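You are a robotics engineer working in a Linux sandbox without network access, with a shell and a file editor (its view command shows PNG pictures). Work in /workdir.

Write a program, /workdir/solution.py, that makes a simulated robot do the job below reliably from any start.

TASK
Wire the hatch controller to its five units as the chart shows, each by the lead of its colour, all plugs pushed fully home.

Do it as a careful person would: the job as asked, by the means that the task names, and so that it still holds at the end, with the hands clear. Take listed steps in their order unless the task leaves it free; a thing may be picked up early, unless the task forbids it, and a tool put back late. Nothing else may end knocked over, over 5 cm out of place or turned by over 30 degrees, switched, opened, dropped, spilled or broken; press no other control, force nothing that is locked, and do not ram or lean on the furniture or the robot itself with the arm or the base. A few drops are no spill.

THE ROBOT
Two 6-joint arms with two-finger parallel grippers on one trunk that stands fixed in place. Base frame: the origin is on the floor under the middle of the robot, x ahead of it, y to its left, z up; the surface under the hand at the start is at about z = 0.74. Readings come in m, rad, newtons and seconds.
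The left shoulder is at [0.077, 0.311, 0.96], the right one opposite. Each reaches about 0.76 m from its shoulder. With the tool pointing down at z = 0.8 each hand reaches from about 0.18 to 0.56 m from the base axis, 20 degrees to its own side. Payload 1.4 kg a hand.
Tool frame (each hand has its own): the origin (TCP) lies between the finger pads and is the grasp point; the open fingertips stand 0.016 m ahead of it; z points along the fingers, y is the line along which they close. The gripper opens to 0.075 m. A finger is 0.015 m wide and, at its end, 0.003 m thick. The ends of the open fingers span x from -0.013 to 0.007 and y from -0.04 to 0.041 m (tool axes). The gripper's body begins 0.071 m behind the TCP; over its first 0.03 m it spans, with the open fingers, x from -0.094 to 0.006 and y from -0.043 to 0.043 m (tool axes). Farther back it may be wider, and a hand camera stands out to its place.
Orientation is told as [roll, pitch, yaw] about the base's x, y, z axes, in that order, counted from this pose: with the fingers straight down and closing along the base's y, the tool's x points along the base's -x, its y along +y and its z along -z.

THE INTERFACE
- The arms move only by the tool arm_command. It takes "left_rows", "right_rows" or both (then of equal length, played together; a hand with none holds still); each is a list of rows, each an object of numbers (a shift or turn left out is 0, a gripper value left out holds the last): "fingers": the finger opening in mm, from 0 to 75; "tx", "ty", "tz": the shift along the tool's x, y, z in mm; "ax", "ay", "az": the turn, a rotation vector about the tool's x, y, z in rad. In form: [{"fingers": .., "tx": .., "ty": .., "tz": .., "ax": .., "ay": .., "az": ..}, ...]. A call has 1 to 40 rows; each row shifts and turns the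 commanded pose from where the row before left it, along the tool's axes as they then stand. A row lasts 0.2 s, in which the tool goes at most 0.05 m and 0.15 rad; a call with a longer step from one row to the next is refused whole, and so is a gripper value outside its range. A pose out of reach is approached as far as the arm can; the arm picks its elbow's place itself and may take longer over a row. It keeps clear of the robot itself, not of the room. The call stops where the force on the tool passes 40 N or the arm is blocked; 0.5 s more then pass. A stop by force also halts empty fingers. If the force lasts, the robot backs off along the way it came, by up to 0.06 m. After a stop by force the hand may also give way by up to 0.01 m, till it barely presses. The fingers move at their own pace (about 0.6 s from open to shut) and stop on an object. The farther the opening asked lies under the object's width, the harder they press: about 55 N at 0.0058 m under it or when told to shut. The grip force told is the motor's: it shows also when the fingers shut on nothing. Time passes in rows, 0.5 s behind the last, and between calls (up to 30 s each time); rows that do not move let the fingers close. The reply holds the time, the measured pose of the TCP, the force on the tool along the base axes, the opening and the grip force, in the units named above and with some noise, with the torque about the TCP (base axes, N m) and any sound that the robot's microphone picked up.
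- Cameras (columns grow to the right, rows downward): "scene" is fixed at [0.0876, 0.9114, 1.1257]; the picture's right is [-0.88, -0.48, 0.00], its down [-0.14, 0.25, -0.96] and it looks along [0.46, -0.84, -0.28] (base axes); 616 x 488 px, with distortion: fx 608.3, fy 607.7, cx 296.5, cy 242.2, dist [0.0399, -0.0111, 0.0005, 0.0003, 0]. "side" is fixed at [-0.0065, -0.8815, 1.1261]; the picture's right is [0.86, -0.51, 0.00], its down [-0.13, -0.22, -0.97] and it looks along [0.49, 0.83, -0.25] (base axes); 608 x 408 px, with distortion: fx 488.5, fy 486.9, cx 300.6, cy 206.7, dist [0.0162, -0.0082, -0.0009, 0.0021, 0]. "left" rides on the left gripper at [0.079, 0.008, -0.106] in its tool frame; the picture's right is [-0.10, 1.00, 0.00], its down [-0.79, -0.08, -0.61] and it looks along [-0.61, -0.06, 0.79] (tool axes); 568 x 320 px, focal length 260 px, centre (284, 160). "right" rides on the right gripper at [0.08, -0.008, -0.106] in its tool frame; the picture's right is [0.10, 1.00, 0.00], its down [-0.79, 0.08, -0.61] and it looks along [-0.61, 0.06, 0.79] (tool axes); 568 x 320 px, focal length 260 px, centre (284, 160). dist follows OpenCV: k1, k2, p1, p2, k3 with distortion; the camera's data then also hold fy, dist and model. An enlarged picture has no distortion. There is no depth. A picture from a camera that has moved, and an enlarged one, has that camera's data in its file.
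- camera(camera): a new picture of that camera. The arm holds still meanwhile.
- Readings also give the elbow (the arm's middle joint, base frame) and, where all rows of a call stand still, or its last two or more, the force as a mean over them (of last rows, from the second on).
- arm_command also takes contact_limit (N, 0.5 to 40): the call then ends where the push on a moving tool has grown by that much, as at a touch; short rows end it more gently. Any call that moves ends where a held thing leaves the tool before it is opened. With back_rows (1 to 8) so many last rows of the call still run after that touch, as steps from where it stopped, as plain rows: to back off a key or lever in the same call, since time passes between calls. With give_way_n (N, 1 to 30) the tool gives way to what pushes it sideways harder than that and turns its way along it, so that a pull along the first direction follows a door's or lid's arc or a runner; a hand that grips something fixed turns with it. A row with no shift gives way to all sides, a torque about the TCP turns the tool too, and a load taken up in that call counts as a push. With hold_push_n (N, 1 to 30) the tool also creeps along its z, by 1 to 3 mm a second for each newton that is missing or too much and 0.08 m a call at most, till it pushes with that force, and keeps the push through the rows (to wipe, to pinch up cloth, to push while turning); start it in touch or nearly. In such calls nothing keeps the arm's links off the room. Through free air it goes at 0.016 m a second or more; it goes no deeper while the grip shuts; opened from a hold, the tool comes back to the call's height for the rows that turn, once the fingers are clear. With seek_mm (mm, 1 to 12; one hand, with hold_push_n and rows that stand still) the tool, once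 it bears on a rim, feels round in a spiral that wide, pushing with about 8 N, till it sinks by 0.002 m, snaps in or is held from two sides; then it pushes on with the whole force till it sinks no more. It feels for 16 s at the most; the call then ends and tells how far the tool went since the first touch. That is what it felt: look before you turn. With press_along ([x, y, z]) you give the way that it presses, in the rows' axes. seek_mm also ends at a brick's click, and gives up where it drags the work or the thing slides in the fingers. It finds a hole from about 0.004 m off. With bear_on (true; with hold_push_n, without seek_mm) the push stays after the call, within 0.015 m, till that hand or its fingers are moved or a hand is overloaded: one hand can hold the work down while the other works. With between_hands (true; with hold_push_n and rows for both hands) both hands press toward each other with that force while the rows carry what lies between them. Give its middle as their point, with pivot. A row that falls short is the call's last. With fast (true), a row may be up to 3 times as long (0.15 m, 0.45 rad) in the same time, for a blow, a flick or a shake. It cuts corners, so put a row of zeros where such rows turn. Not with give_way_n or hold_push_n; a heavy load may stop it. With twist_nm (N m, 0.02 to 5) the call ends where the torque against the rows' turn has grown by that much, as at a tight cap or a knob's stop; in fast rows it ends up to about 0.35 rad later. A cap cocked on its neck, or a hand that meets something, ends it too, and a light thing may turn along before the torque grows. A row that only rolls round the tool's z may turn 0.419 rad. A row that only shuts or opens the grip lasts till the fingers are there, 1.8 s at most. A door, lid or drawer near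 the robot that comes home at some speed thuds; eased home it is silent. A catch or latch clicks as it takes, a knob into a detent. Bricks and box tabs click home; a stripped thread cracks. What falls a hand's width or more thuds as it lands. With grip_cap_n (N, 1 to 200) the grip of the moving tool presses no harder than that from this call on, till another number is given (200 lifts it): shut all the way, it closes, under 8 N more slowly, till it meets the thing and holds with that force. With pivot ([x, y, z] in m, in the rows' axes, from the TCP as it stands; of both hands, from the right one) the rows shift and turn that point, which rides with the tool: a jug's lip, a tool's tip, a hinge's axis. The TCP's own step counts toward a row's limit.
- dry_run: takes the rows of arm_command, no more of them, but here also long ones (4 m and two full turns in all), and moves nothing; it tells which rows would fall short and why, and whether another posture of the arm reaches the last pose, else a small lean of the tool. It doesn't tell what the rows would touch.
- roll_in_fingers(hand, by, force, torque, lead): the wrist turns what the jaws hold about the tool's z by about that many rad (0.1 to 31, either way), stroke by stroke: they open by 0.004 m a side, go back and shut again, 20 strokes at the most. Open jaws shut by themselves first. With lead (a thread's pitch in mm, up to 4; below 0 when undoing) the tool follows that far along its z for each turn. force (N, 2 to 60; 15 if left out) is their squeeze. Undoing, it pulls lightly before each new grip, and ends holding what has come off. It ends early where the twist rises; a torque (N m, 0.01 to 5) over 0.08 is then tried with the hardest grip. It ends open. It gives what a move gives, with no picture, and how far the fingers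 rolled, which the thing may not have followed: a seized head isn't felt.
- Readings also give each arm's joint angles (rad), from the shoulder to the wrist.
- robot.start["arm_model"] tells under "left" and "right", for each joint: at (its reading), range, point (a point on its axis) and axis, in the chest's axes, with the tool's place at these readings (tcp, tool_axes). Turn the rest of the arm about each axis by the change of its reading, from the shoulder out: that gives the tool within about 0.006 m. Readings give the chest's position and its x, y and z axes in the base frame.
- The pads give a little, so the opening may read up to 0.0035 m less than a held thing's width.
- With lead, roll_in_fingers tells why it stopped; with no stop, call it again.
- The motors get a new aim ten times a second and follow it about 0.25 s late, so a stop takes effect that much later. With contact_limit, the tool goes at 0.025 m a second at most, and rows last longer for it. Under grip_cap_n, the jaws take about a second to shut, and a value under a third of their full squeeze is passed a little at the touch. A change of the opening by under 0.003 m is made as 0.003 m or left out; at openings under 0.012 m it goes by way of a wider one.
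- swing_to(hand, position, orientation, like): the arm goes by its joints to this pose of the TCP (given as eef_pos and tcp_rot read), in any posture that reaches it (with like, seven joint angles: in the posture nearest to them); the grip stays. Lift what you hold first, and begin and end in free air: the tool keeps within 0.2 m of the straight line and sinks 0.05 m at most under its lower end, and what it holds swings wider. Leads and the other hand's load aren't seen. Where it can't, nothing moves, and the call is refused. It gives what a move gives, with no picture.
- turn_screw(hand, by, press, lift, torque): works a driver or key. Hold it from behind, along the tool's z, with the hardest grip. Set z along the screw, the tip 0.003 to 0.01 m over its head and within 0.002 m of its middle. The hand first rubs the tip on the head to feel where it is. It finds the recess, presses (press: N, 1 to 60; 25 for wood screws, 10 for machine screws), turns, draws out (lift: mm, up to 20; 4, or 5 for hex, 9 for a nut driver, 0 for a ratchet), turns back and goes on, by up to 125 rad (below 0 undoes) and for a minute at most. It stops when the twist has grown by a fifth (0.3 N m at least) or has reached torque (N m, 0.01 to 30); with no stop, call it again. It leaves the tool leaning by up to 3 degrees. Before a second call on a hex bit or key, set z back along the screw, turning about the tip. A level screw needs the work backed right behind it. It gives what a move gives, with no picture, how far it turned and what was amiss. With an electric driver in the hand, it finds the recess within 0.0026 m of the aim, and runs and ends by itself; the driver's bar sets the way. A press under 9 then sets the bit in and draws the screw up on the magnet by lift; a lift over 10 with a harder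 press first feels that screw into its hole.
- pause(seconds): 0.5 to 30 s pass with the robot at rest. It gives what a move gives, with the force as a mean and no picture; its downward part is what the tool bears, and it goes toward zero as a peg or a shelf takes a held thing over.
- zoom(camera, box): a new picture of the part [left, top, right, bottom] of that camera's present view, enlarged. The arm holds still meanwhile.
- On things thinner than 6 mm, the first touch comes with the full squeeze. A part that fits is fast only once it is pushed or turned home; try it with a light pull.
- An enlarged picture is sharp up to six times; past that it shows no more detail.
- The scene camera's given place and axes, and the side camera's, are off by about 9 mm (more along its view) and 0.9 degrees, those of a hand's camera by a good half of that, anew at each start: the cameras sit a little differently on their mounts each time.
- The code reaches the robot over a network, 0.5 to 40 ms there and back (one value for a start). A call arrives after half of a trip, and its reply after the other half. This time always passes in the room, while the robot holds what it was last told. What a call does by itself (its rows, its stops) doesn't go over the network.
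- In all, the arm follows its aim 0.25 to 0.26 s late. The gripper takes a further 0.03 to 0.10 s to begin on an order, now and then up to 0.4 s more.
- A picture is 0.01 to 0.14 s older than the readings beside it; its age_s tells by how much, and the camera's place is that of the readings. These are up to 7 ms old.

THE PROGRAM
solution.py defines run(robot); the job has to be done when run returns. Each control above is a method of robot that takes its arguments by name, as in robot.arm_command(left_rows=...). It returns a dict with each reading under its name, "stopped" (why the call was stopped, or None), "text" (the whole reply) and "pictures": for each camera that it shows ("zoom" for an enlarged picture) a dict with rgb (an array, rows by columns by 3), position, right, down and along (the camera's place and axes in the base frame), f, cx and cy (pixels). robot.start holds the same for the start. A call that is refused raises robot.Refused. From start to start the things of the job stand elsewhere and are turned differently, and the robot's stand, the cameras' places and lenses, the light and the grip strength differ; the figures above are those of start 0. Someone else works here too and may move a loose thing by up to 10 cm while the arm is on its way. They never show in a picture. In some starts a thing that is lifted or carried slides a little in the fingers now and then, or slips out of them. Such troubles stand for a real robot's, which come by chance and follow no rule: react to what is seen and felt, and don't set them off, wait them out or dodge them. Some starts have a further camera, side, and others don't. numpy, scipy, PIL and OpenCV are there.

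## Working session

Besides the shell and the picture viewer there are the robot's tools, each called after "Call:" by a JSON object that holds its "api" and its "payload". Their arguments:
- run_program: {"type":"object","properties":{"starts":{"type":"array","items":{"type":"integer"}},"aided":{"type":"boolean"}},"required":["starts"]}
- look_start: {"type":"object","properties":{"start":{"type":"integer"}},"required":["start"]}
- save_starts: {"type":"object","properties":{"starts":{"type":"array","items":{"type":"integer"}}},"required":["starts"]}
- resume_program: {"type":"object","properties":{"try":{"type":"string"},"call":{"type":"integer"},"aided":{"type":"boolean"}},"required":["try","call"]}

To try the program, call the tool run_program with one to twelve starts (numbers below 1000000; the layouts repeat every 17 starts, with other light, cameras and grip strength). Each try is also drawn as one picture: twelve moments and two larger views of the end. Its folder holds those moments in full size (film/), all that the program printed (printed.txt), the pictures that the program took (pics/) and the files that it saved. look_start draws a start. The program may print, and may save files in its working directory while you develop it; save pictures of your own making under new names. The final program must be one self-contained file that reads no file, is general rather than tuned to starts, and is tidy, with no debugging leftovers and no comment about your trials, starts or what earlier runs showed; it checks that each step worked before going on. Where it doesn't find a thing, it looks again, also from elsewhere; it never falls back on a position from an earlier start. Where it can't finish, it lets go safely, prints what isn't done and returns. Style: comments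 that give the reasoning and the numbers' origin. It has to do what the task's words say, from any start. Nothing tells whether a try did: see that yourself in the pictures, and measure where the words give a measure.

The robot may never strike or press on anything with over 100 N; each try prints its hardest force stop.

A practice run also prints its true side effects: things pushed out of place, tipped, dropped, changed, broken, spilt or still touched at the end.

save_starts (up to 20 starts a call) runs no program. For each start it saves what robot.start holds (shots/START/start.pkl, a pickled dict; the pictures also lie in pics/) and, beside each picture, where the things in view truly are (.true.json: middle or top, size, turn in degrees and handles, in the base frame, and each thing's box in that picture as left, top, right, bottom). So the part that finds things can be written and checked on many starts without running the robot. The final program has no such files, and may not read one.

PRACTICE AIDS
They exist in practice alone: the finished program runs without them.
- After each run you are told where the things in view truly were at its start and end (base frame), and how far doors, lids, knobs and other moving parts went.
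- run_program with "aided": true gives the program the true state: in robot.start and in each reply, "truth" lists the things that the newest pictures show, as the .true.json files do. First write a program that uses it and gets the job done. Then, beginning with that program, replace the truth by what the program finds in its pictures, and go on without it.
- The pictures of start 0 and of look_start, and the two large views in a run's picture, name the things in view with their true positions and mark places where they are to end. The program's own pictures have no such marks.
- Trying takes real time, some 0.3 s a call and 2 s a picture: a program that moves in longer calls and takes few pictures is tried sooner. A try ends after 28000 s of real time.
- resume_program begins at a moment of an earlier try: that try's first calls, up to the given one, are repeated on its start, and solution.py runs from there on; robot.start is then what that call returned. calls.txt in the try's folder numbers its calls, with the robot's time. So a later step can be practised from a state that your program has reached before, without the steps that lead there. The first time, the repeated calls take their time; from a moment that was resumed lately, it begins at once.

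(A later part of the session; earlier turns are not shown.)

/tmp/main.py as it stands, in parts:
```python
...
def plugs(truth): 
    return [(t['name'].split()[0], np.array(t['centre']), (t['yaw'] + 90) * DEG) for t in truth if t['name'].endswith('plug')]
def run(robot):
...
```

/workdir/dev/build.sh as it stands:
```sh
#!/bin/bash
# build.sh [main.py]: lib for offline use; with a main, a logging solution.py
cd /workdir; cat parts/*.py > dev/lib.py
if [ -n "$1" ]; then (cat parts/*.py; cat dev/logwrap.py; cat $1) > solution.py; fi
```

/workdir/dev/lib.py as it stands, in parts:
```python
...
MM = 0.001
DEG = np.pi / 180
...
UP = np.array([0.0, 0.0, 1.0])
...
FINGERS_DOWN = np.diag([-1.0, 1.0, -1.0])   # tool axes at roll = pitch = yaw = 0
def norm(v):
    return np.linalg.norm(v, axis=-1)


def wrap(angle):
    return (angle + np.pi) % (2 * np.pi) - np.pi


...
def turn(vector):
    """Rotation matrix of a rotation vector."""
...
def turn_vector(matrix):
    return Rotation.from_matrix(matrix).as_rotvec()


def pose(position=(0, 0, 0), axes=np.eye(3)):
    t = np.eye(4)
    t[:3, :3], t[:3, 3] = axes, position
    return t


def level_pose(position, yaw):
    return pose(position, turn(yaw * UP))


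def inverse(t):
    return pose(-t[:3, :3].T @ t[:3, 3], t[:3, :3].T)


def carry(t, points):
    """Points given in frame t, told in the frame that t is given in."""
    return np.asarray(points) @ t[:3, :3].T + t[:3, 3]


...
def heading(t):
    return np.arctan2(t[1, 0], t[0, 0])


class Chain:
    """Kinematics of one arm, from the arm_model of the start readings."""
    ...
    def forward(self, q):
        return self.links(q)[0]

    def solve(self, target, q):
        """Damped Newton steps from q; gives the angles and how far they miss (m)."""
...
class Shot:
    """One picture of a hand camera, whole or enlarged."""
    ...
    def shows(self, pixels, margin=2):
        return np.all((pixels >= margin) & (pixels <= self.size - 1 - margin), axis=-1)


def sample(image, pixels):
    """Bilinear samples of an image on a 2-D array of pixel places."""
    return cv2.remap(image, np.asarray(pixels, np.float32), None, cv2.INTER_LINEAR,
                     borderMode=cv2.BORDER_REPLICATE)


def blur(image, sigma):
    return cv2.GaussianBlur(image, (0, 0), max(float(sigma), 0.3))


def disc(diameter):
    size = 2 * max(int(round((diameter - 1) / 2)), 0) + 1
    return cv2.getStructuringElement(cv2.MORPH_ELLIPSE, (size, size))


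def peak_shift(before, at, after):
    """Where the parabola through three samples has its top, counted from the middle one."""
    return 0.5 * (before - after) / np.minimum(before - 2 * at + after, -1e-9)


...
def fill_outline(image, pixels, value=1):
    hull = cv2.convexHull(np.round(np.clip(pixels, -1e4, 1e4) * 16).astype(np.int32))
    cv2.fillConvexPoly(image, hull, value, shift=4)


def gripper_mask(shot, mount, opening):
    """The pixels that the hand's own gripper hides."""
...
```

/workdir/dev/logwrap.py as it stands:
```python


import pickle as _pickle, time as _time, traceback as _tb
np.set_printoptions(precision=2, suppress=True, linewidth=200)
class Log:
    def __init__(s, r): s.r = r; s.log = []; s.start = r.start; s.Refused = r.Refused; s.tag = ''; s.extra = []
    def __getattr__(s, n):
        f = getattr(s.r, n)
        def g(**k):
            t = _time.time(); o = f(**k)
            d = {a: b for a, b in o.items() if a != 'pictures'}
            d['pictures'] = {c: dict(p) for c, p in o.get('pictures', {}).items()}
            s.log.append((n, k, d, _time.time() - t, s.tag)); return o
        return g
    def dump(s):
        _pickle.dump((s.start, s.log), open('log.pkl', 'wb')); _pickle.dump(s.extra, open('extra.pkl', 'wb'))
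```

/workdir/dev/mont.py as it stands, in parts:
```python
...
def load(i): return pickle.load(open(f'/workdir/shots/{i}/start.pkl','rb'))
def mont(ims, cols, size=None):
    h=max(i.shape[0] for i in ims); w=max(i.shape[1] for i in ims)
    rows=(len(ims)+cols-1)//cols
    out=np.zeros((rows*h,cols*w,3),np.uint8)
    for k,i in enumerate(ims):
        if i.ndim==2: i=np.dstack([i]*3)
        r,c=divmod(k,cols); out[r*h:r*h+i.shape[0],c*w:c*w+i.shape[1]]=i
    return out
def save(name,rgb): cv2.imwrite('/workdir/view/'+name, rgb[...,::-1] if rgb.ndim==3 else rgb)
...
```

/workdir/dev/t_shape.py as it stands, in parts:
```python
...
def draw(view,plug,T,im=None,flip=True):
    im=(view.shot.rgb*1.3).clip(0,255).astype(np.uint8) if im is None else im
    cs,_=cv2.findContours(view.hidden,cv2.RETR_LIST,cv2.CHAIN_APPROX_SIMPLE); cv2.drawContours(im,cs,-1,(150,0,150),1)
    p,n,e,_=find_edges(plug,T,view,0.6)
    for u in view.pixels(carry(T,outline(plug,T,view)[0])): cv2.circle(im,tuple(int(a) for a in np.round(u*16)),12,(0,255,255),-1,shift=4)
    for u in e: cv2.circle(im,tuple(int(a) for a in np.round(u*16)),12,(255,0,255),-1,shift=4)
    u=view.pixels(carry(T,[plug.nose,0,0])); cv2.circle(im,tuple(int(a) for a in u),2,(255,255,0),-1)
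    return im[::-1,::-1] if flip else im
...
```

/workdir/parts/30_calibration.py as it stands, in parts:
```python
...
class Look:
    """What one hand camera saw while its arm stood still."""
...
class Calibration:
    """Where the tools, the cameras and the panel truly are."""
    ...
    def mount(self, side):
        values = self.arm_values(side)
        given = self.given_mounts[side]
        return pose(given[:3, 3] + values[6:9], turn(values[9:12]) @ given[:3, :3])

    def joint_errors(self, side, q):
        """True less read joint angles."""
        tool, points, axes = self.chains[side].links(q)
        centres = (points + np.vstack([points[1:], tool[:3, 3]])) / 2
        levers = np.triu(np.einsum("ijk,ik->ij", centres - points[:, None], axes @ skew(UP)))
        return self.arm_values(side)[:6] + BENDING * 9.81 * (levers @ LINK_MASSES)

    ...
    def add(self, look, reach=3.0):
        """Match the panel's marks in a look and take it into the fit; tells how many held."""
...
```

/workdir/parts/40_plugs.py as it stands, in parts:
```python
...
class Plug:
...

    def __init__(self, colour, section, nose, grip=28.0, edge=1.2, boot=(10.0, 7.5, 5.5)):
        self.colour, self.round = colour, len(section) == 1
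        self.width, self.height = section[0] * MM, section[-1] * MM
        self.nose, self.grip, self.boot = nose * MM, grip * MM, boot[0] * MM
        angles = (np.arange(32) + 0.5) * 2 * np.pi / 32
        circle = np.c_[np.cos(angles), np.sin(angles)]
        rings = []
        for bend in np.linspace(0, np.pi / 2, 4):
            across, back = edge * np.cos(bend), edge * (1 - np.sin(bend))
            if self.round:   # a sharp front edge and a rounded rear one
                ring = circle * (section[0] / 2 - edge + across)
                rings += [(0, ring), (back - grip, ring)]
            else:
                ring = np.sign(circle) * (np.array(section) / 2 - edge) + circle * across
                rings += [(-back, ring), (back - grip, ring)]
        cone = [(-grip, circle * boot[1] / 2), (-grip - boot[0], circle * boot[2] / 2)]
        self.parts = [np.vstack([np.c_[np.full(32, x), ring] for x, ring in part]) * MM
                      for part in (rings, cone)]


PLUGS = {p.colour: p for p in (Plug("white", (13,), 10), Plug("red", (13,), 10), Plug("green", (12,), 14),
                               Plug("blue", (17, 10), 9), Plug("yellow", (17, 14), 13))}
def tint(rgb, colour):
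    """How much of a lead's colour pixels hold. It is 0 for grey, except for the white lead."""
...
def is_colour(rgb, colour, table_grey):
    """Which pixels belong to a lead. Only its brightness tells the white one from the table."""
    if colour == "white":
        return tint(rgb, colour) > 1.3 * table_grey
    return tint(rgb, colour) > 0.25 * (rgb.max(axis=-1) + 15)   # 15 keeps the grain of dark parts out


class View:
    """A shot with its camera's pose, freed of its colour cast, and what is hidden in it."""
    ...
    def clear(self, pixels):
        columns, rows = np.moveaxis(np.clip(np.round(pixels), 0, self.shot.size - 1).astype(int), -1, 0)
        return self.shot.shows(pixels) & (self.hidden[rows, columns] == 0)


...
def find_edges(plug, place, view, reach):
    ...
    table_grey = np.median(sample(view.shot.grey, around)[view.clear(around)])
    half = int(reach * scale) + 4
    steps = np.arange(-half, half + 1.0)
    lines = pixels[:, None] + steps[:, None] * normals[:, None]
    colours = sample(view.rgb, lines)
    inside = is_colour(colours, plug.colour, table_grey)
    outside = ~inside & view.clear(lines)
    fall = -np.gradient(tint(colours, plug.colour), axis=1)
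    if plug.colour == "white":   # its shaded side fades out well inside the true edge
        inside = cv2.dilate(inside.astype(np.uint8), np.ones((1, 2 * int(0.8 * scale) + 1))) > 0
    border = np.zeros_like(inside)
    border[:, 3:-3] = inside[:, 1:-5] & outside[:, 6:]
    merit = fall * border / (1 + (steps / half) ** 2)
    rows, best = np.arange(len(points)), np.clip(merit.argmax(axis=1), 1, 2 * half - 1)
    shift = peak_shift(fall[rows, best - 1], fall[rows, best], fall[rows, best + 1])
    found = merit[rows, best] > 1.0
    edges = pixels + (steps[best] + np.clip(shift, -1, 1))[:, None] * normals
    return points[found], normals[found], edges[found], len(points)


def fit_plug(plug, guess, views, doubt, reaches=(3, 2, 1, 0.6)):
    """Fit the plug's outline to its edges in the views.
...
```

```bash
cd /workdir && cat > parts/50_arm.py <<'EOF'


# ---------------------------------------------------------------- moving an arm

# A joint rests this far (rad) short of its aim, held by friction; measured by slow reversals.
FRICTION = np.array([4.5, 12, 11, 9, 7, 7]) * 1e-3
# The joints that gravity doesn't load have backlash: the link trails the motor's reading by this.
BACKLASH = np.array([0.14, 0, 0, 0, 0.06, 0]) * DEG
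# Longest step of a row (m). FAST leaves room under the limit of 0.05 for taking up the friction.
FAST, STEADY, SLOW = 0.035, 0.02, 0.005
TURN_LEVER = 0.33   # m of step that count as 1 rad of turn: the ratio of a row's two limits
MOST_ROWS = 40


def tool_pose(position, yaw, tilt):
    """The tool with its fingers swung by tilt from straight down toward the heading yaw."""
    return pose(position, turn(yaw * UP) @ turn((0, -tilt, 0)) @ FINGERS_DOWN)


def line(start, goal, step):
    """Poses, one a row, on the straight way to goal; it starts and ends softly."""
    shift, twist = goal[:3, 3] - start[:3, 3], turn_vector(goal[:3, :3] @ start[:3, :3].T)
    count = int(np.ceil(max(norm(shift), TURN_LEVER * norm(twist)) / step + 1.6))
    pace = np.ones(max(count, 3))
    pace[[0, -2, -1]] = 0.6, 0.6, 0.2
    return [pose(start[:3, 3] + t * shift, turn(t * twist) @ start[:3, :3])
            for t in np.cumsum(pace) / pace.sum()]


class Arm:
    """One arm. Poses are true ones; q holds the joints' readings and aim their last command."""

    def __init__(self, robot, calibration, side):
        self.robot, self.cal, self.side = robot, calibration, side
        self.chain = calibration.chains[side]
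        self.frame = Shot(robot.start["pictures"][side])
        self.lag = np.zeros(6)    # where the links stand in their backlash
        self.play = np.zeros(6)   # what the last look at the panel found beyond that
        self.sag = np.zeros(6)    # the middle of the friction band, learnt as the arm moves
        self.read(robot.start)
        self.aim = self.q.copy()

    def read(self, reply):
        # The pose is told with more digits than the joint angles, so it refines them.
        axes = Rotation.from_euler("xyz", reply[self.side + "_tcp_rot"]).as_matrix() @ FINGERS_DOWN
        rounded = np.array(reply[self.side + "_joint angles"])[Chain.JOINTS]
        self.q = self.chain.solve(pose(reply[self.side + "_eef_pos"], axes), rounded)[0]
        self.opening = reply[self.side + "_gripper_width"]
        self.force = np.array(reply[self.side + "_wrist_force"])

    @property
    def angles(self):
        return self.q + self.lag + self.play + self.cal.joint_errors(self.side, self.q)

    @property
    def tool(self):
        return self.chain.forward(self.angles)

    @property
    def camera(self):
        return self.tool @ self.cal.mount(self.side)

    def plan(self, goals, step):
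        """True joint angles, row by row, through the goals; None if one is out of reach."""
        path, start = [self.angles], self.tool
        for goal in goals:
            for tool in line(start, goal, step):
                angles, miss = self.chain.solve(tool, path[-1])
                if miss > MM or np.abs(angles - path[-1]).max() > 0.5:
                    return None
                path.append(angles)
            start = goal
        return np.array(path)

    def aims_along(self, path):
        """Aims that lead each joint by its friction, on the side to which it is going."""
        lead, band, aims = self.aim - self.sag - self.q - self.lag, FRICTION + BACKLASH, []
        for before, angles in zip(path, path[1:]):
            lead = np.clip(lead + 10 * (angles - before), -band, band)   # 2 mrad change the side
            aims.append(angles - self.cal.joint_errors(self.side, angles) - self.play + self.sag + lead)
        return aims

    def send(self, aims, fingers=None, **options):
        """Rows count from the last commanded pose, so any aims can be told as rows."""
        for first in range(0, len(aims), MOST_ROWS):
            part = np.array([self.aim, *aims[first:first + MOST_ROWS]])
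            tools, rows = [self.chain.forward(aim) for aim in part], []
            for before, after in zip(tools, tools[1:]):
                step = inverse(before) @ after
                values = np.r_[step[:3, 3] / MM, turn_vector(step[:3, :3])].tolist()
                rows.append(dict(zip(("tx", "ty", "tz", "ax", "ay", "az"), values)))
            if fingers is not None:
                rows[0]["fingers"] = fingers / MM
            reply = self.robot.arm_command(**{self.side + "_rows": rows}, **options)
            started = self.q
            self.read(reply)
            # Replay the motors' way through friction and backlash, to know where the links now are.
            motor = started
            for aim in part - self.sag:
                moved = np.clip(motor, aim - FRICTION, aim + FRICTION)
                far = np.abs(moved - self.q) > 2 * FRICTION
                moved = np.where(far, moved, motor)
                self.lag, motor = np.clip(self.lag - (moved - motor), -BACKLASH, BACKLASH), moved
            self.lag = np.clip(self.lag - (self.q - motor), -BACKLASH, BACKLASH)
            self.aim = self.q.copy() if reply["stopped"] else part[-1]
            if reply["stopped"]:
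                break
        return reply

    def move(self, *goals, step=FAST, fingers=None):
        """Go through the goals on straight lines; tells whether that went unhindered."""
        path = self.plan(goals, step)
        if path is None or self.send(self.aims_along(path), fingers)["stopped"]:
            return False
        last = path[-1] - path[-4]
        off = self.aim - self.q - np.sign(last) * FRICTION - self.sag
        self.sag += np.where(np.abs(last) > FRICTION, 0.4 * np.clip(off, -FRICTION, FRICTION), 0)
        return True

    def look(self, whole=True):
        look = Look(self.side, self.q + self.lag, self.opening)
        look.play = self.play.copy()
        if whole:
            look.shots.append(Shot(self.robot.camera(camera=self.side)["pictures"][self.side]))
        return look

    def enlarge(self, look, point, times):
        """Add a picture of the surroundings of a point to a look."""
        size = self.frame.size / times
        middle = self.frame.pixels(carry(inverse(self.camera), point))
        corner = np.clip(middle - size / 2, 0, self.frame.size - size)
        reply = self.robot.zoom(camera=self.side, box=np.r_[corner, corner + size].tolist())
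        look.shots.append(Shot(reply["pictures"]["zoom"]))
        return look.shots[-1]
EOF
python3 - <<'EOF'
import re
p='/workdir/parts/40_plugs.py'; s=open(p).read()
s=s.replace("edge=1.2, boot=(10.0, 7.5, 5.5)","edge=1.5, boot=(10.0, 7.7, 5.6)")
s+='''

def table_points(view, pixels, height):
    """Where the rays through pixels come down to a height; far off for rays that don't."""
    rays = view.shot.rays(pixels) @ view.camera[:3, :3].T
    return view.camera[:3, 3] + rays * ((height - view.camera[2, 3]) / np.minimum(rays[..., 2:], -0.02))


def colour_mask(view, colour, scale):
    """The pixels of a lead's colour, in a view with about scale pixels per mm."""
    table_grey = None
    if colour == "white":   # the table's brightness: the median over 60 mm, as shadows fall on it
        shrink = max(1, int(2 * scale))
        small = np.clip(view.shot.grey[::shrink, ::shrink], 0, 255).astype(np.uint8)
        hidden = view.hidden[::shrink, ::shrink] > 0
        small[hidden] = np.median(small[~hidden]) if not hidden.all() else 0
        small = cv2.medianBlur(small, 2 * int(30 * scale / shrink) + 1)
        table_grey = cv2.resize(small, tuple(view.shot.size.tolist()), interpolation=cv2.INTER_LINEAR)
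    return (is_colour(view.rgb, colour, table_grey) & (view.hidden == 0)).astype(np.uint8)


def thick_spots(view, plug, table):
    """Places on the table where the lead's colour is wider than a cable: maybe its plugs."""
    height = table + plug.height / 2
    pixels = np.stack(np.meshgrid(*map(np.arange, view.shot.size)), axis=-1)
    depth = (table_points(view, pixels, height) - view.camera[:3, 3]) @ view.camera[:3, 2]
    scale = view.shot.f * MM / depth
    mask = colour_mask(view, plug.colour, np.clip(np.median(scale), 0.5, 10))
    radius = cv2.distanceTransform(mask, cv2.DIST_L2, cv2.DIST_MASK_PRECISE) / scale
    # Cables are at most 6 mm thick, grips at least 10 mm and at most 36 mm across.
    cores = ((radius > 4.2) & (depth < 0.6)).astype(np.uint8)
    count, labels, _, middles = cv2.connectedComponentsWithStats(cores)
    spots = []
    for label in range(1, count):
        core = labels == label
        if radius[core].max() < 18 and 8 < np.sum(scale[core] ** -2) < 1500:
            spots.append(table_points(view, middles[label], height))
    return spots


def match_plug(view, plug, spot):
    """The level poses near a spot whose silhouettes fit the lead's colour best, best first."""
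    scale = view.scale(spot)
    shrink = 1.5 / scale   # 1.5 px per mm are enough
    mask = blur(colour_mask(view, plug.colour, scale).astype(np.float32), 0.4 / shrink)
    known = (view.hidden == 0) * (2 * mask - 1)
    half, slack = 60, 15
    middle = view.pixels(spot)
    places = middle + (np.stack(np.meshgrid(*[np.arange(-half - slack, half + slack + 1)] * 2), -1)) / shrink
    patch = sample(known.astype(np.float32), places) * view.shot.shows(places, 0)
    matches = []
    for yaw in np.arange(0, 360, 10) * DEG:
        place = level_pose(spot, yaw) @ pose((plug.grip / 2, 0, 0))
        grip, boot = np.zeros((2, 2 * half + 1, 2 * half + 1), np.uint8)
        for image, part in zip((grip, boot), plug.parts):
            fill_outline(image, half + (view.pixels(carry(place, part)) - middle) * shrink)
        # The colour fills grip and boot, and is missing round the grip. The boot tells the way round.
        pattern = np.where(grip, 1, np.where(boot, 2, -cv2.dilate(grip, disc(9)).astype(int))).astype(np.float32)
        score = cv2.matchTemplate(patch.astype(np.float32), pattern, cv2.TM_CCORR) / np.abs(pattern).sum()
        row, col = np.unravel_index(score.argmax(), score.shape)
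        found = table_points(view, middle + (np.array([col, row]) - slack) / shrink, spot[2])
        matches.append((float(score[row, col]), pose(found - spot) @ place))
    peaks = [m for i, m in enumerate(matches) if m[0] >= max(matches[i - 1][0], matches[i - 35][0])]
    return sorted(peaks, key=lambda m: -m[0])
'''
s=s.replace('''    if plug.colour == "white":   # its shaded side fades out well inside the true edge
        inside = cv2.dilate(inside.astype(np.uint8), np.ones((1, 2 * int(0.8 * scale) + 1))) > 0
    border = np.zeros_like(inside)
    border[:, 3:-3] = inside[:, 1:-5] & outside[:, 6:]
''','''    border = np.zeros_like(inside)
    border[:, 3:-3] = inside[:, 1:-5] & outside[:, 6:]
    if plug.colour == "white":   # its shaded side is no lighter than the table, only than its own shadow
        level = tint(colours, "white")
        border[:, 3:-3] = (level[:, 1:-5] > np.maximum(1.12 * level[:, 6:], 0.75 * table_grey))
        border[:, 3:-3] &= view.clear(lines)[:, 6:]
''')
open(p,'w').write(s)
EOF
dev/build.sh; cat > dev/t_find.py <<'EOF'
import sys; sys.path.insert(0,'/workdir/dev')
from t_shape import *
ims=[]
for n in [3,8,10,11]:
    s,l=run(5,n); ex=pickle.load(open(f'runs/005_start{n}/extra.pkl','rb')); cal=Calibration(s); cal.values=ex[-1]
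    for e in ex:
        if isinstance(e,tuple):
            i,(_,c,p,y),cam,table=e; sh=Shot(l[i][2]['pictures']['zoom']); side=l[i][1]['camera']; pl=PLUGS[c]
            v=View(sh,cam,gripper_mask(sh,cal.mount(side),0.05)); t=time.time()
            sp=thick_spots(v,pl,table)
            if not sp: print(n,c,'none'); ims.append(sh.rgb[::-1,::-1]); continue
            m=match_plug(v,pl,min(sp,key=lambda a:norm(a-p))); T0=m[0][1]
            T,sup,cnt=fit_plug(pl,T0,[v],[.02,.02,.002,.02,.02,.2],(3,2,1,0.6)); d=inverse(T0)@T
            print(n,c,len(sp),[round(a[0],2) for a in m[:2]],'dyaw',round(wrap(heading(T)-y)/DEG),d[:3,3]*1e3,turn_vector(d[:3,:3])/DEG,round(sup,2),cnt,round(time.time()-t,2))
            if sup<0.6 or c=='white': ims.append(draw(v,pl,T))
save('a.png',cv2.resize(mont(ims[:12],4),None,fx=.7,fy=.7,interpolation=cv2.INTER_AREA))
EOF
python3 dev/t_find.py
```

```text
3 yellow 2 [0.61, 0.52] dyaw 0 [-5.43 -1.03 -4.24] [ 0.24 -0.49  2.81] 0.77 83 0.1
3 yellow 1 [0.68, 0.55] dyaw 0 [-5.2   3.21 -4.07] [-0.17 -0.55  3.08] 0.78 90 0.08
3 white 1 [0.66, 0.6] dyaw 0 [-1.5  -1.78 -0.53] [ 0.12 -0.21 -4.1 ] 0.95 116 0.07
3 white 1 [0.49, 0.49] dyaw 179 [-5.49  5.44 -7.23] [ 0.1  -1.32  4.83] 0.44 48 0.07
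3 blue 2 [0.84, 0.68] dyaw 0 [ 1.83  1.4  -2.03] [-0.17  0.16  2.86] 1.0 129 0.09
3 blue 1 [0.84, 0.63] dyaw 1 [ 0.92 -0.43 -2.36] [-0.21  0.04  3.57] 1.0 143 0.08
3 red 2 [0.78, 0.58] dyaw -1 [-0.93  0.39 -1.06] [0.15 0.08 2.93] 0.91 86 0.09
3 red 2 [0.85, 0.65] dyaw -1 [-0.38 -0.31 -1.11] [-0.04 -0.18  3.37] 0.94 117 0.08
3 green 1 [0.82, 0.71] dyaw 0 [ 1.55 -1.21 -1.89] [-0.1  -0.11 -2.04] 1.0 118 0.08
3 green 1 [0.84, 0.72] dyaw -1 [-0.03 -0.38 -0.85] [ 0.25 -0.82 -2.85] 1.0 125 0.1
8 yellow 2 [0.72, 0.57] dyaw -2 [-1.68 -1.28 -2.  ] [ 0.27 -0.25  2.58] 0.79 92 0.09
8 yellow 2 [0.57, 0.48] dyaw -3 [-3.1   0.27 -2.29] [ 0.27 -0.32  2.47] 0.82 88 0.08
8 white none
8 white none
8 blue 2 [0.8, 0.67] dyaw -2 [ 0.66  2.25 -0.75] [-0.2   0.16  5.42] 1.0 130 0.09
8 blue 1 [0.85, 0.62] dyaw -1 [ 0.43 -2.38 -1.18] [-0.04  0.36 -4.37] 1.0 143 0.09
8 red 1 [0.71, 0.55] dyaw -2 [-3.59  2.06 -4.41] [-0.07 -0.38 -4.  ] 0.91 87 0.09
8 red 1 [0.56, 0.5] dyaw -2 [-0.67  0.27 -4.06] [-0.06 -0.34  5.59] 1.0 65 0.09
8 green 2 [0.69, 0.63] dyaw -2 [ 1.3  -1.22 -1.84] [ 0.03 -0.45 -4.55] 1.0 103 0.08
8 green 2 [0.79, 0.7] dyaw -1 [ 0.11 -0.16 -2.15] [-0.37  0.44 -4.21] 1.0 129 0.09
10 yellow 2 [0.59, 0.52] dyaw 2 [-5.21 -0.18 -3.46] [-1.25 -0.49 -2.74] 0.51 55 0.08
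10 yellow 2 [0.66, 0.56] dyaw 1 [-0.86  1.37 -3.56] [-0.35  0.01 -3.76] 0.85 84 0.08
10 white 1 [0.66, 0.59] dyaw 2 [-1.47  1.04 -1.04] [0.01 0.45 1.74] 0.97 111 0.07
10 white none
10 blue 2 [0.85, 0.69] dyaw 1 [-1.12  1.25  1.02] [-0.76  0.37  3.87] 1.0 138 0.09
10 blue 1 [0.83, 0.65] dyaw 1 [ 0.32  1.39 -0.58] [-0.53  0.41  4.26] 1.0 141 0.08
10 red 1 [0.73, 0.53] dyaw 1 [-4.06  1.91 -3.71] [ 0.15 -0.34  2.53] 0.75 69 0.09
10 red 2 [0.76, 0.55] dyaw 0 [-3.21 -2.18 -4.29] [-0.01 -0.14  2.4 ] 0.87 87 0.11
10 green 2 [0.84, 0.72] dyaw 1 [ 2.15  0.3  -1.93] [ 0.14 -0.26 -0.61] 1.0 118 0.09
10 green 2 [0.83, 0.66] dyaw 2 [-0.43  2.76 -2.99] [-0.1   0.53 -0.04] 1.0 126 0.09
11 yellow 2 [0.67, 0.55] dyaw -2 [-5.1  -3.28 -3.98] [-0.06 -0.61 -2.69] 0.77 85 0.09
11 yellow 2 [0.65, 0.53] dyaw -1 [-3.51  1.1  -3.79] [-0.31 -0.37 -2.42] 0.78 86 0.08
11 white 2 [0.63, 0.59] dyaw -2 [-3.1  -1.09 -0.95] [-0.07  0.34 -4.61] 0.97 112 0.07
11 white none
11 blue 2 [0.89, 0.71] dyaw -1 [ 0.57 -0.33 -0.48] [-0.32  0.23 -0.49] 1.0 130 0.08
11 blue 1 [0.87, 0.62] dyaw -1 [ 0.84 -1.43 -1.44] [-0.19  0.33  0.07] 1.0 143 0.08
11 red 1 [0.79, 0.57] dyaw -1 [-2.73  0.89 -2.79] [-0.08 -0.33 -1.65] 0.9 83 0.09
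11 red 1 [0.8, 0.56] dyaw -1 [-3.16 -2.4  -2.98] [-0.05 -0.09 -2.19] 0.91 89 0.08
11 green none
11 green 1 [0.86, 0.72] dyaw -3 [-0.29 -0.39  0.33] [-0.4   1.24  0.84] 0.99 127 0.08
```

View /workdir/view/a.png

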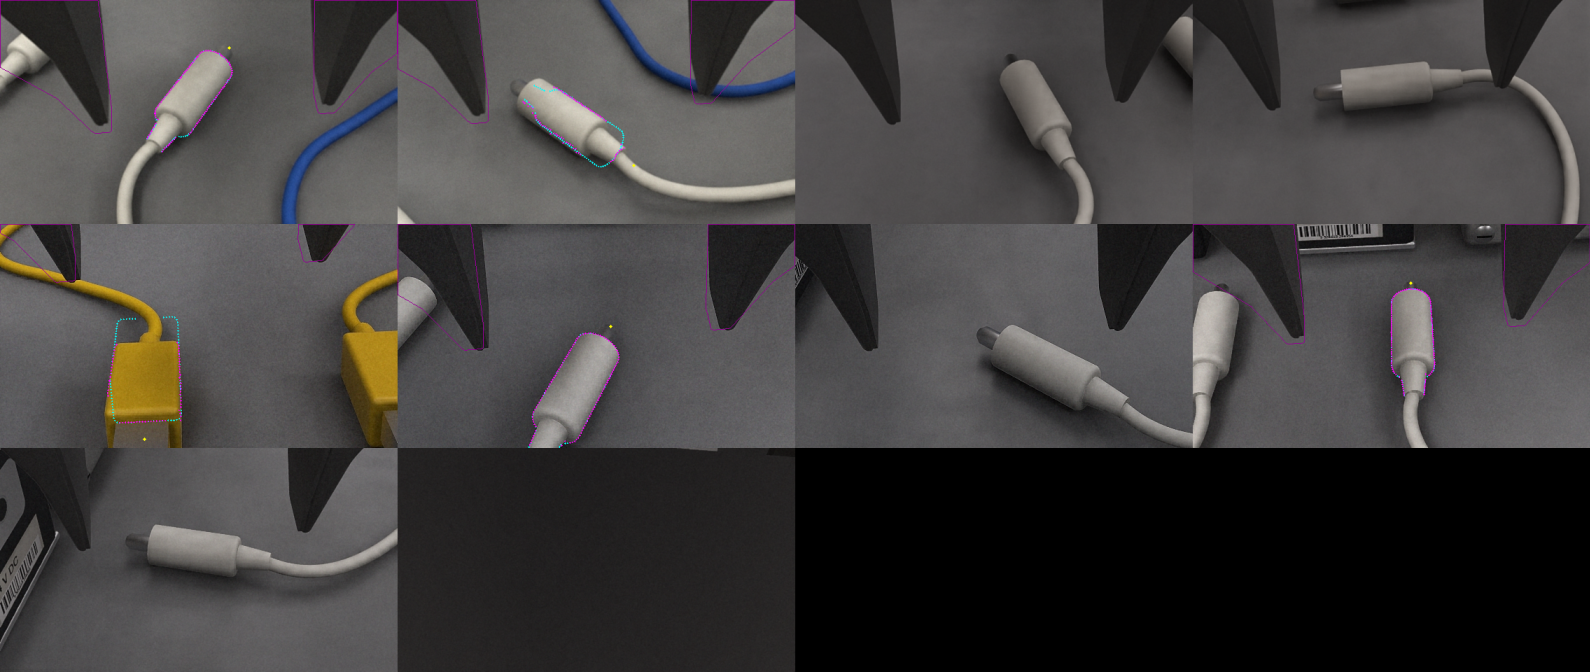

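```bash
cd /workdir && cat > parts/40_plugs.py <<'EOF'


# ---------------------------------------------------------------- plugs
# A plug's frame: the origin in the middle of the grip's front face, x along the nose, z up.

class Plug:
    """The shape of a lead's two plugs. Sizes are given in mm, as measured in close-ups."""

    def __init__(self, colour, section, nose_section, nose):
        grip, edge, boot = 28.0, 1.5, 10.0   # the grip's length and edge radius, the boot's length
        self.colour, self.round = colour, len(section) == 1
        self.width, self.height = section[0] * MM, section[-1] * MM
        self.nose, self.grip, self.boot = nose * MM, grip * MM, boot * MM
        self.middle = np.array([-self.grip / 2, 0, 0])
        angles = (np.arange(32) + 0.5) * 2 * np.pi / 32
        circle = np.c_[np.cos(angles), np.sin(angles)]
        rings = []
        for bend in np.linspace(0, np.pi / 2, 4):
            across, back = edge * np.cos(bend), edge * (1 - np.sin(bend))
            if self.round:   # a sharp front edge and a rounded rear one
                ring = circle * (section[0] / 2 - edge + across)
                rings += [(0, ring), (back - grip, ring)]
            else:
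                ring = np.sign(circle) * (np.array(section) / 2 - edge) + circle * across
                rings += [(-back, ring), (back - grip, ring)]
        cone = [(-grip, circle * 7.7 / 2), (-grip - boot, circle * 5.6 / 2)]
        pin = [(x, (circle if self.round else np.sign(circle)) * nose_section / 2) for x in (0, nose)]
        self.parts = [np.vstack([np.c_[np.full(32, x), ring] for x, ring in part]) * MM
                      for part in (rings, cone, pin)]


PLUGS = {p.colour: p for p in (
    Plug("white", (13,), (5.5,), 10), Plug("red", (13,), (5.5,), 10), Plug("green", (12,), (3.5,), 14),
    Plug("blue", (17, 10), (12, 4.5), 9), Plug("yellow", (17, 14), (11.8, 7.8), 13))}


def tint(rgb, colour):
    """How much of a lead's colour pixels hold. It is 0 for grey, except for the white lead."""
    r, g, b = np.moveaxis(rgb, -1, 0)
    if colour == "red":
        return r - 1.35 * g + 0.35 * b - np.maximum(b - g, 0)
    if colour == "green":
        return g - np.maximum(r, b)
    if colour == "blue":
        return b - np.maximum(r, g)
    if colour == "yellow":
        return np.minimum(r, g) - b
    return np.minimum(np.minimum(r, g), b)


def purity(rgb, colour):
    """0 for grey to 1 for a coloured lead, in light or shade. 15 keeps the grain of dark parts out."""
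    return np.clip(tint(rgb, colour) / (rgb.max(axis=-1) + 15) / 0.3 - 0.33, 0, 1)


class View:
    """A shot with its camera's pose, freed of its colour cast, and what is hidden in it."""

    def __init__(self, shot, camera, hidden):
        self.shot, self.camera, self.hidden = shot, camera, hidden
        cast = np.median((shot.rgb[::4, ::4] + 1.0) / (shot.grey[::4, ::4, None] + 1), axis=(0, 1))
        self.rgb = blur((shot.rgb / np.clip(cast, 0.85, 1.15)).astype(np.float32), 0.7)

    def pixels(self, points):
        return self.shot.pixels(carry(inverse(self.camera), points))

    def scale(self, point):
        """Pixels per mm at a point."""
        return self.shot.f * MM / np.maximum(carry(inverse(self.camera), point)[..., 2], 0.03)

    def clear(self, pixels):
        columns, rows = np.moveaxis(np.clip(np.round(pixels), 0, self.shot.size - 1).astype(int), -1, 0)
        return self.shot.shows(pixels) & (self.hidden[rows, columns] == 0)

    def at_height(self, pixels, height):
        """Where the rays through pixels come down to a height; far off for rays that don't."""
        rays = self.shot.rays(pixels) @ self.camera[:3, :3].T
        return self.camera[:3, 3] + rays * ((height - self.camera[2, 3]) / np.minimum(rays[..., 2:], -0.02))


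def outline(plug, place, view):
    """Points (plug frame) 0.7 mm apart on the outline of grip and boot, with normals in the picture."""
    scale = view.scale(place[:3, 3])
    projected = [view.pixels(carry(place, part)).astype(np.float32) for part in plug.parts]
    loops = [cv2.convexHull(p, returnPoints=False).ravel() for p in projected]
    loops = [np.r_[loop, loop[0]] for loop in loops]
    sides = [np.diff(p[loop], axis=0) for p, loop in zip(projected, loops)]
    outward = [s[:, ::-1] * (1, -1) / (norm(s)[:, None] + 1e-9) for s in sides]
    nose_in_front = carry(inverse(place), view.camera[:3, 3])[0] > 0
    points, normals = [], []
    for i in (0, 1):
        run = np.r_[0, np.cumsum(norm(sides[i]) + 1e-9)]
        at = np.linspace(0, run[-1], int(min(run[-1] / (0.7 * scale), 300)), endpoint=False)
        on = np.column_stack([np.interp(at, run, plug.parts[i][loops[i], k]) for k in range(3)])
        pixels = view.pixels(carry(place, on))
        keep = on[:, 0] > -plug.grip - plug.boot + 0.3 * MM   # the cable goes on from the boot's end
        for k in [1 - i, 2][:1 + nose_in_front]:
            beyond = np.einsum("ijk,jk->ij", pixels[:, None] - projected[k][loops[k][:-1]], outward[k])
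            keep &= beyond.max(axis=1) > 0.5 * scale
        points.append(on[keep])
        normals.append(outward[i][np.searchsorted(run, at, side="right") - 1][keep])
    return np.vstack(points), np.vstack(normals)


def find_edges(plug, place, view, reach):
    """Where the plug's colour ends, within reach mm of its expected outline.

    Gives outline points, their normals, the pixels found, and how many points were in view.
    """
    scale = view.scale(place[:3, 3])
    points, normals = outline(plug, place, view)
    pixels = view.pixels(carry(place, points))
    shown = view.clear(pixels) & view.clear(pixels + 3 * normals)
    points, normals, pixels = points[shown], normals[shown], pixels[shown]
    if not len(points):
        return points, normals, pixels, 0
    half = int(reach * scale) + 4
    steps = np.arange(-half, half + 1.0)
    colours = sample(view.rgb, pixels[:, None] + steps[:, None] * normals[:, None])
    level = tint(colours, plug.colour)
    fall, border = -np.gradient(level, axis=1), np.zeros(level.shape, bool)
    if plug.colour == "white":   # its shaded side is no lighter than the table, only than its shadow
        border[:, 3:-3] = level[:, 1:-5] > 1.12 * level[:, 6:]
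    else:
        inside = purity(colours, plug.colour) > 0.5
        border[:, 3:-3] = inside[:, 1:-5] & ~inside[:, 6:]
    merit = fall * border / (1 + (steps / half) ** 2)
    rows, best = np.arange(len(points)), np.clip(merit.argmax(axis=1), 1, 2 * half - 1)
    shift = peak_shift(fall[rows, best - 1], fall[rows, best], fall[rows, best + 1])
    found = merit[rows, best] > 1.0
    edges = pixels + (steps[best] + np.clip(shift, -1, 1))[:, None] * normals
    return points[found], normals[found], edges[found], len(points)


def fit_plug(plug, guess, views, doubt, reaches=(3, 2, 1, 0.6)):
    """Fit the plug's outline to its edges in the views.

    doubt holds the guess's standard deviations along and about the plug's own axes.
    Gives the pose, the share of the outline in view that agrees with it, and that part's count.
    """
    place, agree, shown = guess, 0, 0
    for reach in reaches:
        edges = [(view, *find_edges(plug, place, view, reach)) for view in views]
        shown = sum(e[4] for e in edges)
        for _ in range(3):
            off = inverse(guess) @ place
            normal = np.diag(np.asarray(doubt) ** -2.0)
            slope, agree = normal @ np.r_[off[:3, 3], turn_vector(off[:3, :3])], 0
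            for view, points, normals, found, _ in edges:
                if not len(points):
                    continue
                scale, relative = view.scale(place[:3, 3]), inverse(view.camera) @ place
                seen = carry(relative, points)
                miss = np.sum((view.shot.pixels(seen) - found) * normals, axis=1)
                by_seen = np.c_[normals, -np.sum(normals * seen[:, :2], axis=1) / seen[:, 2]]
                by_point = by_seen * view.shot.f / seen[:, 2:] @ relative[:3, :3]
                jac = np.c_[by_point, np.cross(points, by_point)]
                sigma = np.hypot(0.6, 0.12 * scale)
                weight = sigma ** -2 / (1 + (miss / max(sigma, 0.25 * reach * scale)) ** 2) ** 2
                normal += jac.T @ (jac * weight[:, None])
                slope += jac.T @ (miss * weight)
                agree += int(np.sum(np.abs(miss) < 2 * sigma))
            step = -np.linalg.solve(normal, slope)
            place = place @ pose(step[:3], turn(step[3:]))
    return place, agree / max(shown, 1), agree


def lighter_than_table(view, scale):
    """The pixels that stand out from the median over 60 mm, with about scale pixels per mm."""
    shrink = max(1, int(2 * scale))
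    small = view.shot.grey[::shrink, ::shrink].astype(np.uint8)
    small[view.hidden[::shrink, ::shrink] > 0] = np.percentile(small, 60)
    small = cv2.medianBlur(small, 2 * int(30 * scale / shrink) + 1)
    return tint(view.rgb, "white") > 1.12 * cv2.resize(small, tuple(view.shot.size.tolist()))


def thick_spots(view, plug, table):
    """Places on the table where the lead's colour is wider than a cable: maybe its plugs."""
    height = table + plug.height / 2
    scale = view.scale(view.at_height(np.stack(np.meshgrid(*map(np.arange, view.shot.size)), -1), height))
    if plug.colour == "white":   # a third of its width is lost in the shade
        mask, least = lighter_than_table(view, np.clip(np.median(scale), 0.5, 10)), 3.4
    else:                        # cables are at most 6 mm thick, grips at least 10 mm
        mask, least = purity(view.rgb, plug.colour) > 0.5, 4.2
    radius = cv2.distanceTransform((mask & (view.hidden == 0)).astype(np.uint8), cv2.DIST_L2, 0) / scale
    cores = ((radius > least) & (scale > 0.4)).astype(np.uint8)
    count, labels, _, middles = cv2.connectedComponentsWithStats(cores)
    spots = []
    for label in range(1, count):
        core = labels == label
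        if radius[core].max() < 18 and 8 < np.sum(scale[core] ** -2) < 1500:
            spots.append(view.at_height(middles[label], height))
    return spots


def match_plug(view, plug, spot):
    """The level poses near a spot whose outlines lie best on edges that fall outward, best first."""
    scale = view.scale(spot)   # the search works at one sample per mm
    if plug.colour == "white":
        signal = 2.5 * np.log(tint(view.rgb, "white") + 10)
    else:
        signal = purity(view.rgb, plug.colour)
    half, slack = 45, 12
    middle = view.pixels(spot)
    places = middle + np.stack(np.meshgrid(*[np.arange(-half - slack, half + slack + 1)] * 2), -1) * scale
    patch = blur(sample(blur(signal, 0.5 * scale), places), 0.7)
    fall = -np.stack(np.gradient(patch)[::-1], axis=-1) * view.clear(places)[..., None]
    fall = (fall / (norm(fall)[..., None] + 0.08)).astype(np.float32)
    matches = []
    for yaw in np.arange(0, 360, 10) * DEG:
        place = level_pose(spot, yaw) @ pose(-plug.middle)
        points, normals = outline(plug, place, view)
        cells = np.round(half + (view.pixels(carry(place, points)) - middle) / scale)
        columns, rows = np.clip(cells, 0, 2 * half).astype(int).T
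        pattern = np.zeros((2 * half + 1, 2 * half + 1, 2), np.float32)
        np.add.at(pattern, (rows, columns), normals / len(points))
        score = cv2.matchTemplate(fall, pattern, cv2.TM_CCORR)
        row, col = np.unravel_index(score.argmax(), score.shape)
        found = view.at_height(middle + (np.array([col, row]) - slack) * scale, spot[2])
        matches.append((float(score[row, col]), pose(found - spot) @ place))
    peaks = [m for i, m in enumerate(matches) if m[0] >= max(matches[i - 1][0], matches[i - 35][0])]
    return sorted(peaks, key=lambda m: -m[0])
EOF
dev/build.sh; sed -i "s/if sup<0.6 or c=='white'/if sup<0.75/; s/^            print(n,c,len(sp)/            if c in('white','yellow') or sup<.8: print(n,c,len(sp)/" dev/t_find.py; python3 dev/t_find.py
```

```text
3 yellow 2 [0.8, 0.65] dyaw 0 [-6.55 -1.01 -4.24] [ 0.21 -0.5   2.81] 1.0 81 0.11
3 yellow 1 [0.78, 0.64] dyaw 0 [-4.25  2.68 -4.02] [-0.14 -0.62  3.05] 1.0 89 0.11
3 white 1 [0.8, 0.72] dyaw 0 [-0.24 -0.91 -0.66] [ 0.12 -0.04 -4.05] 0.99 119 0.1
3 white 1 [0.78, 0.72] dyaw 0 [ 0.09 -0.72 -0.48] [-0.08  1.06 -4.24] 0.91 110 0.1
8 yellow 2 [0.8, 0.64] dyaw -2 [-3.22 -1.3  -2.  ] [ 0.33 -0.28  2.6 ] 1.0 89 0.11
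8 yellow 2 [0.75, 0.67] dyaw -3 [-3.14 -0.06 -2.27] [ 0.28 -0.39  2.48] 1.0 87 0.11
8 white 1 [0.82, 0.71] dyaw -2 [-0.54  1.49 -0.24] [0.06 0.93 4.58] 1.0 117 0.09
8 white 1 [0.79, 0.65] dyaw -1 [0.74 0.23 0.08] [-0.31 -0.89 -3.69] 0.9 105 0.09
10 yellow 2 [0.68, 0.57] dyaw 1 [-5.09 -0.86 -3.64] [-1.08 -0.04 -3.64] 0.99 78 0.11
10 yellow 2 [0.65, 0.5] dyaw 1 [-2.79  1.68 -3.57] [-0.41  0.02 -3.75] 1.0 82 0.11
10 white 1 [0.79, 0.72] dyaw 2 [-0.11  0.72 -1.03] [-0.02  0.45  1.74] 0.99 111 0.1
10 white 1 [0.8, 0.62] dyaw 1 [-0.43  0.31 -1.12] [0.17 0.17 1.06] 0.88 115 0.1
11 yellow 2 [0.79, 0.65] dyaw -2 [-5.83 -2.86 -3.95] [-0.02 -0.64 -2.67] 1.0 83 0.1
11 yellow 2 [0.78, 0.63] dyaw -1 [-4.1   0.96 -3.76] [-0.29 -0.36 -2.45] 1.0 83 0.1
11 white 2 [0.78, 0.74] dyaw -2 [ 0.31  1.5  -0.94] [-0.11  0.36  5.39] 0.99 113 0.1
11 white 2 [0.79, 0.67] dyaw -1 [-0.58  1.31 -1.17] [-0.07  0.17  5.58] 0.9 117 0.1
11 green none
```

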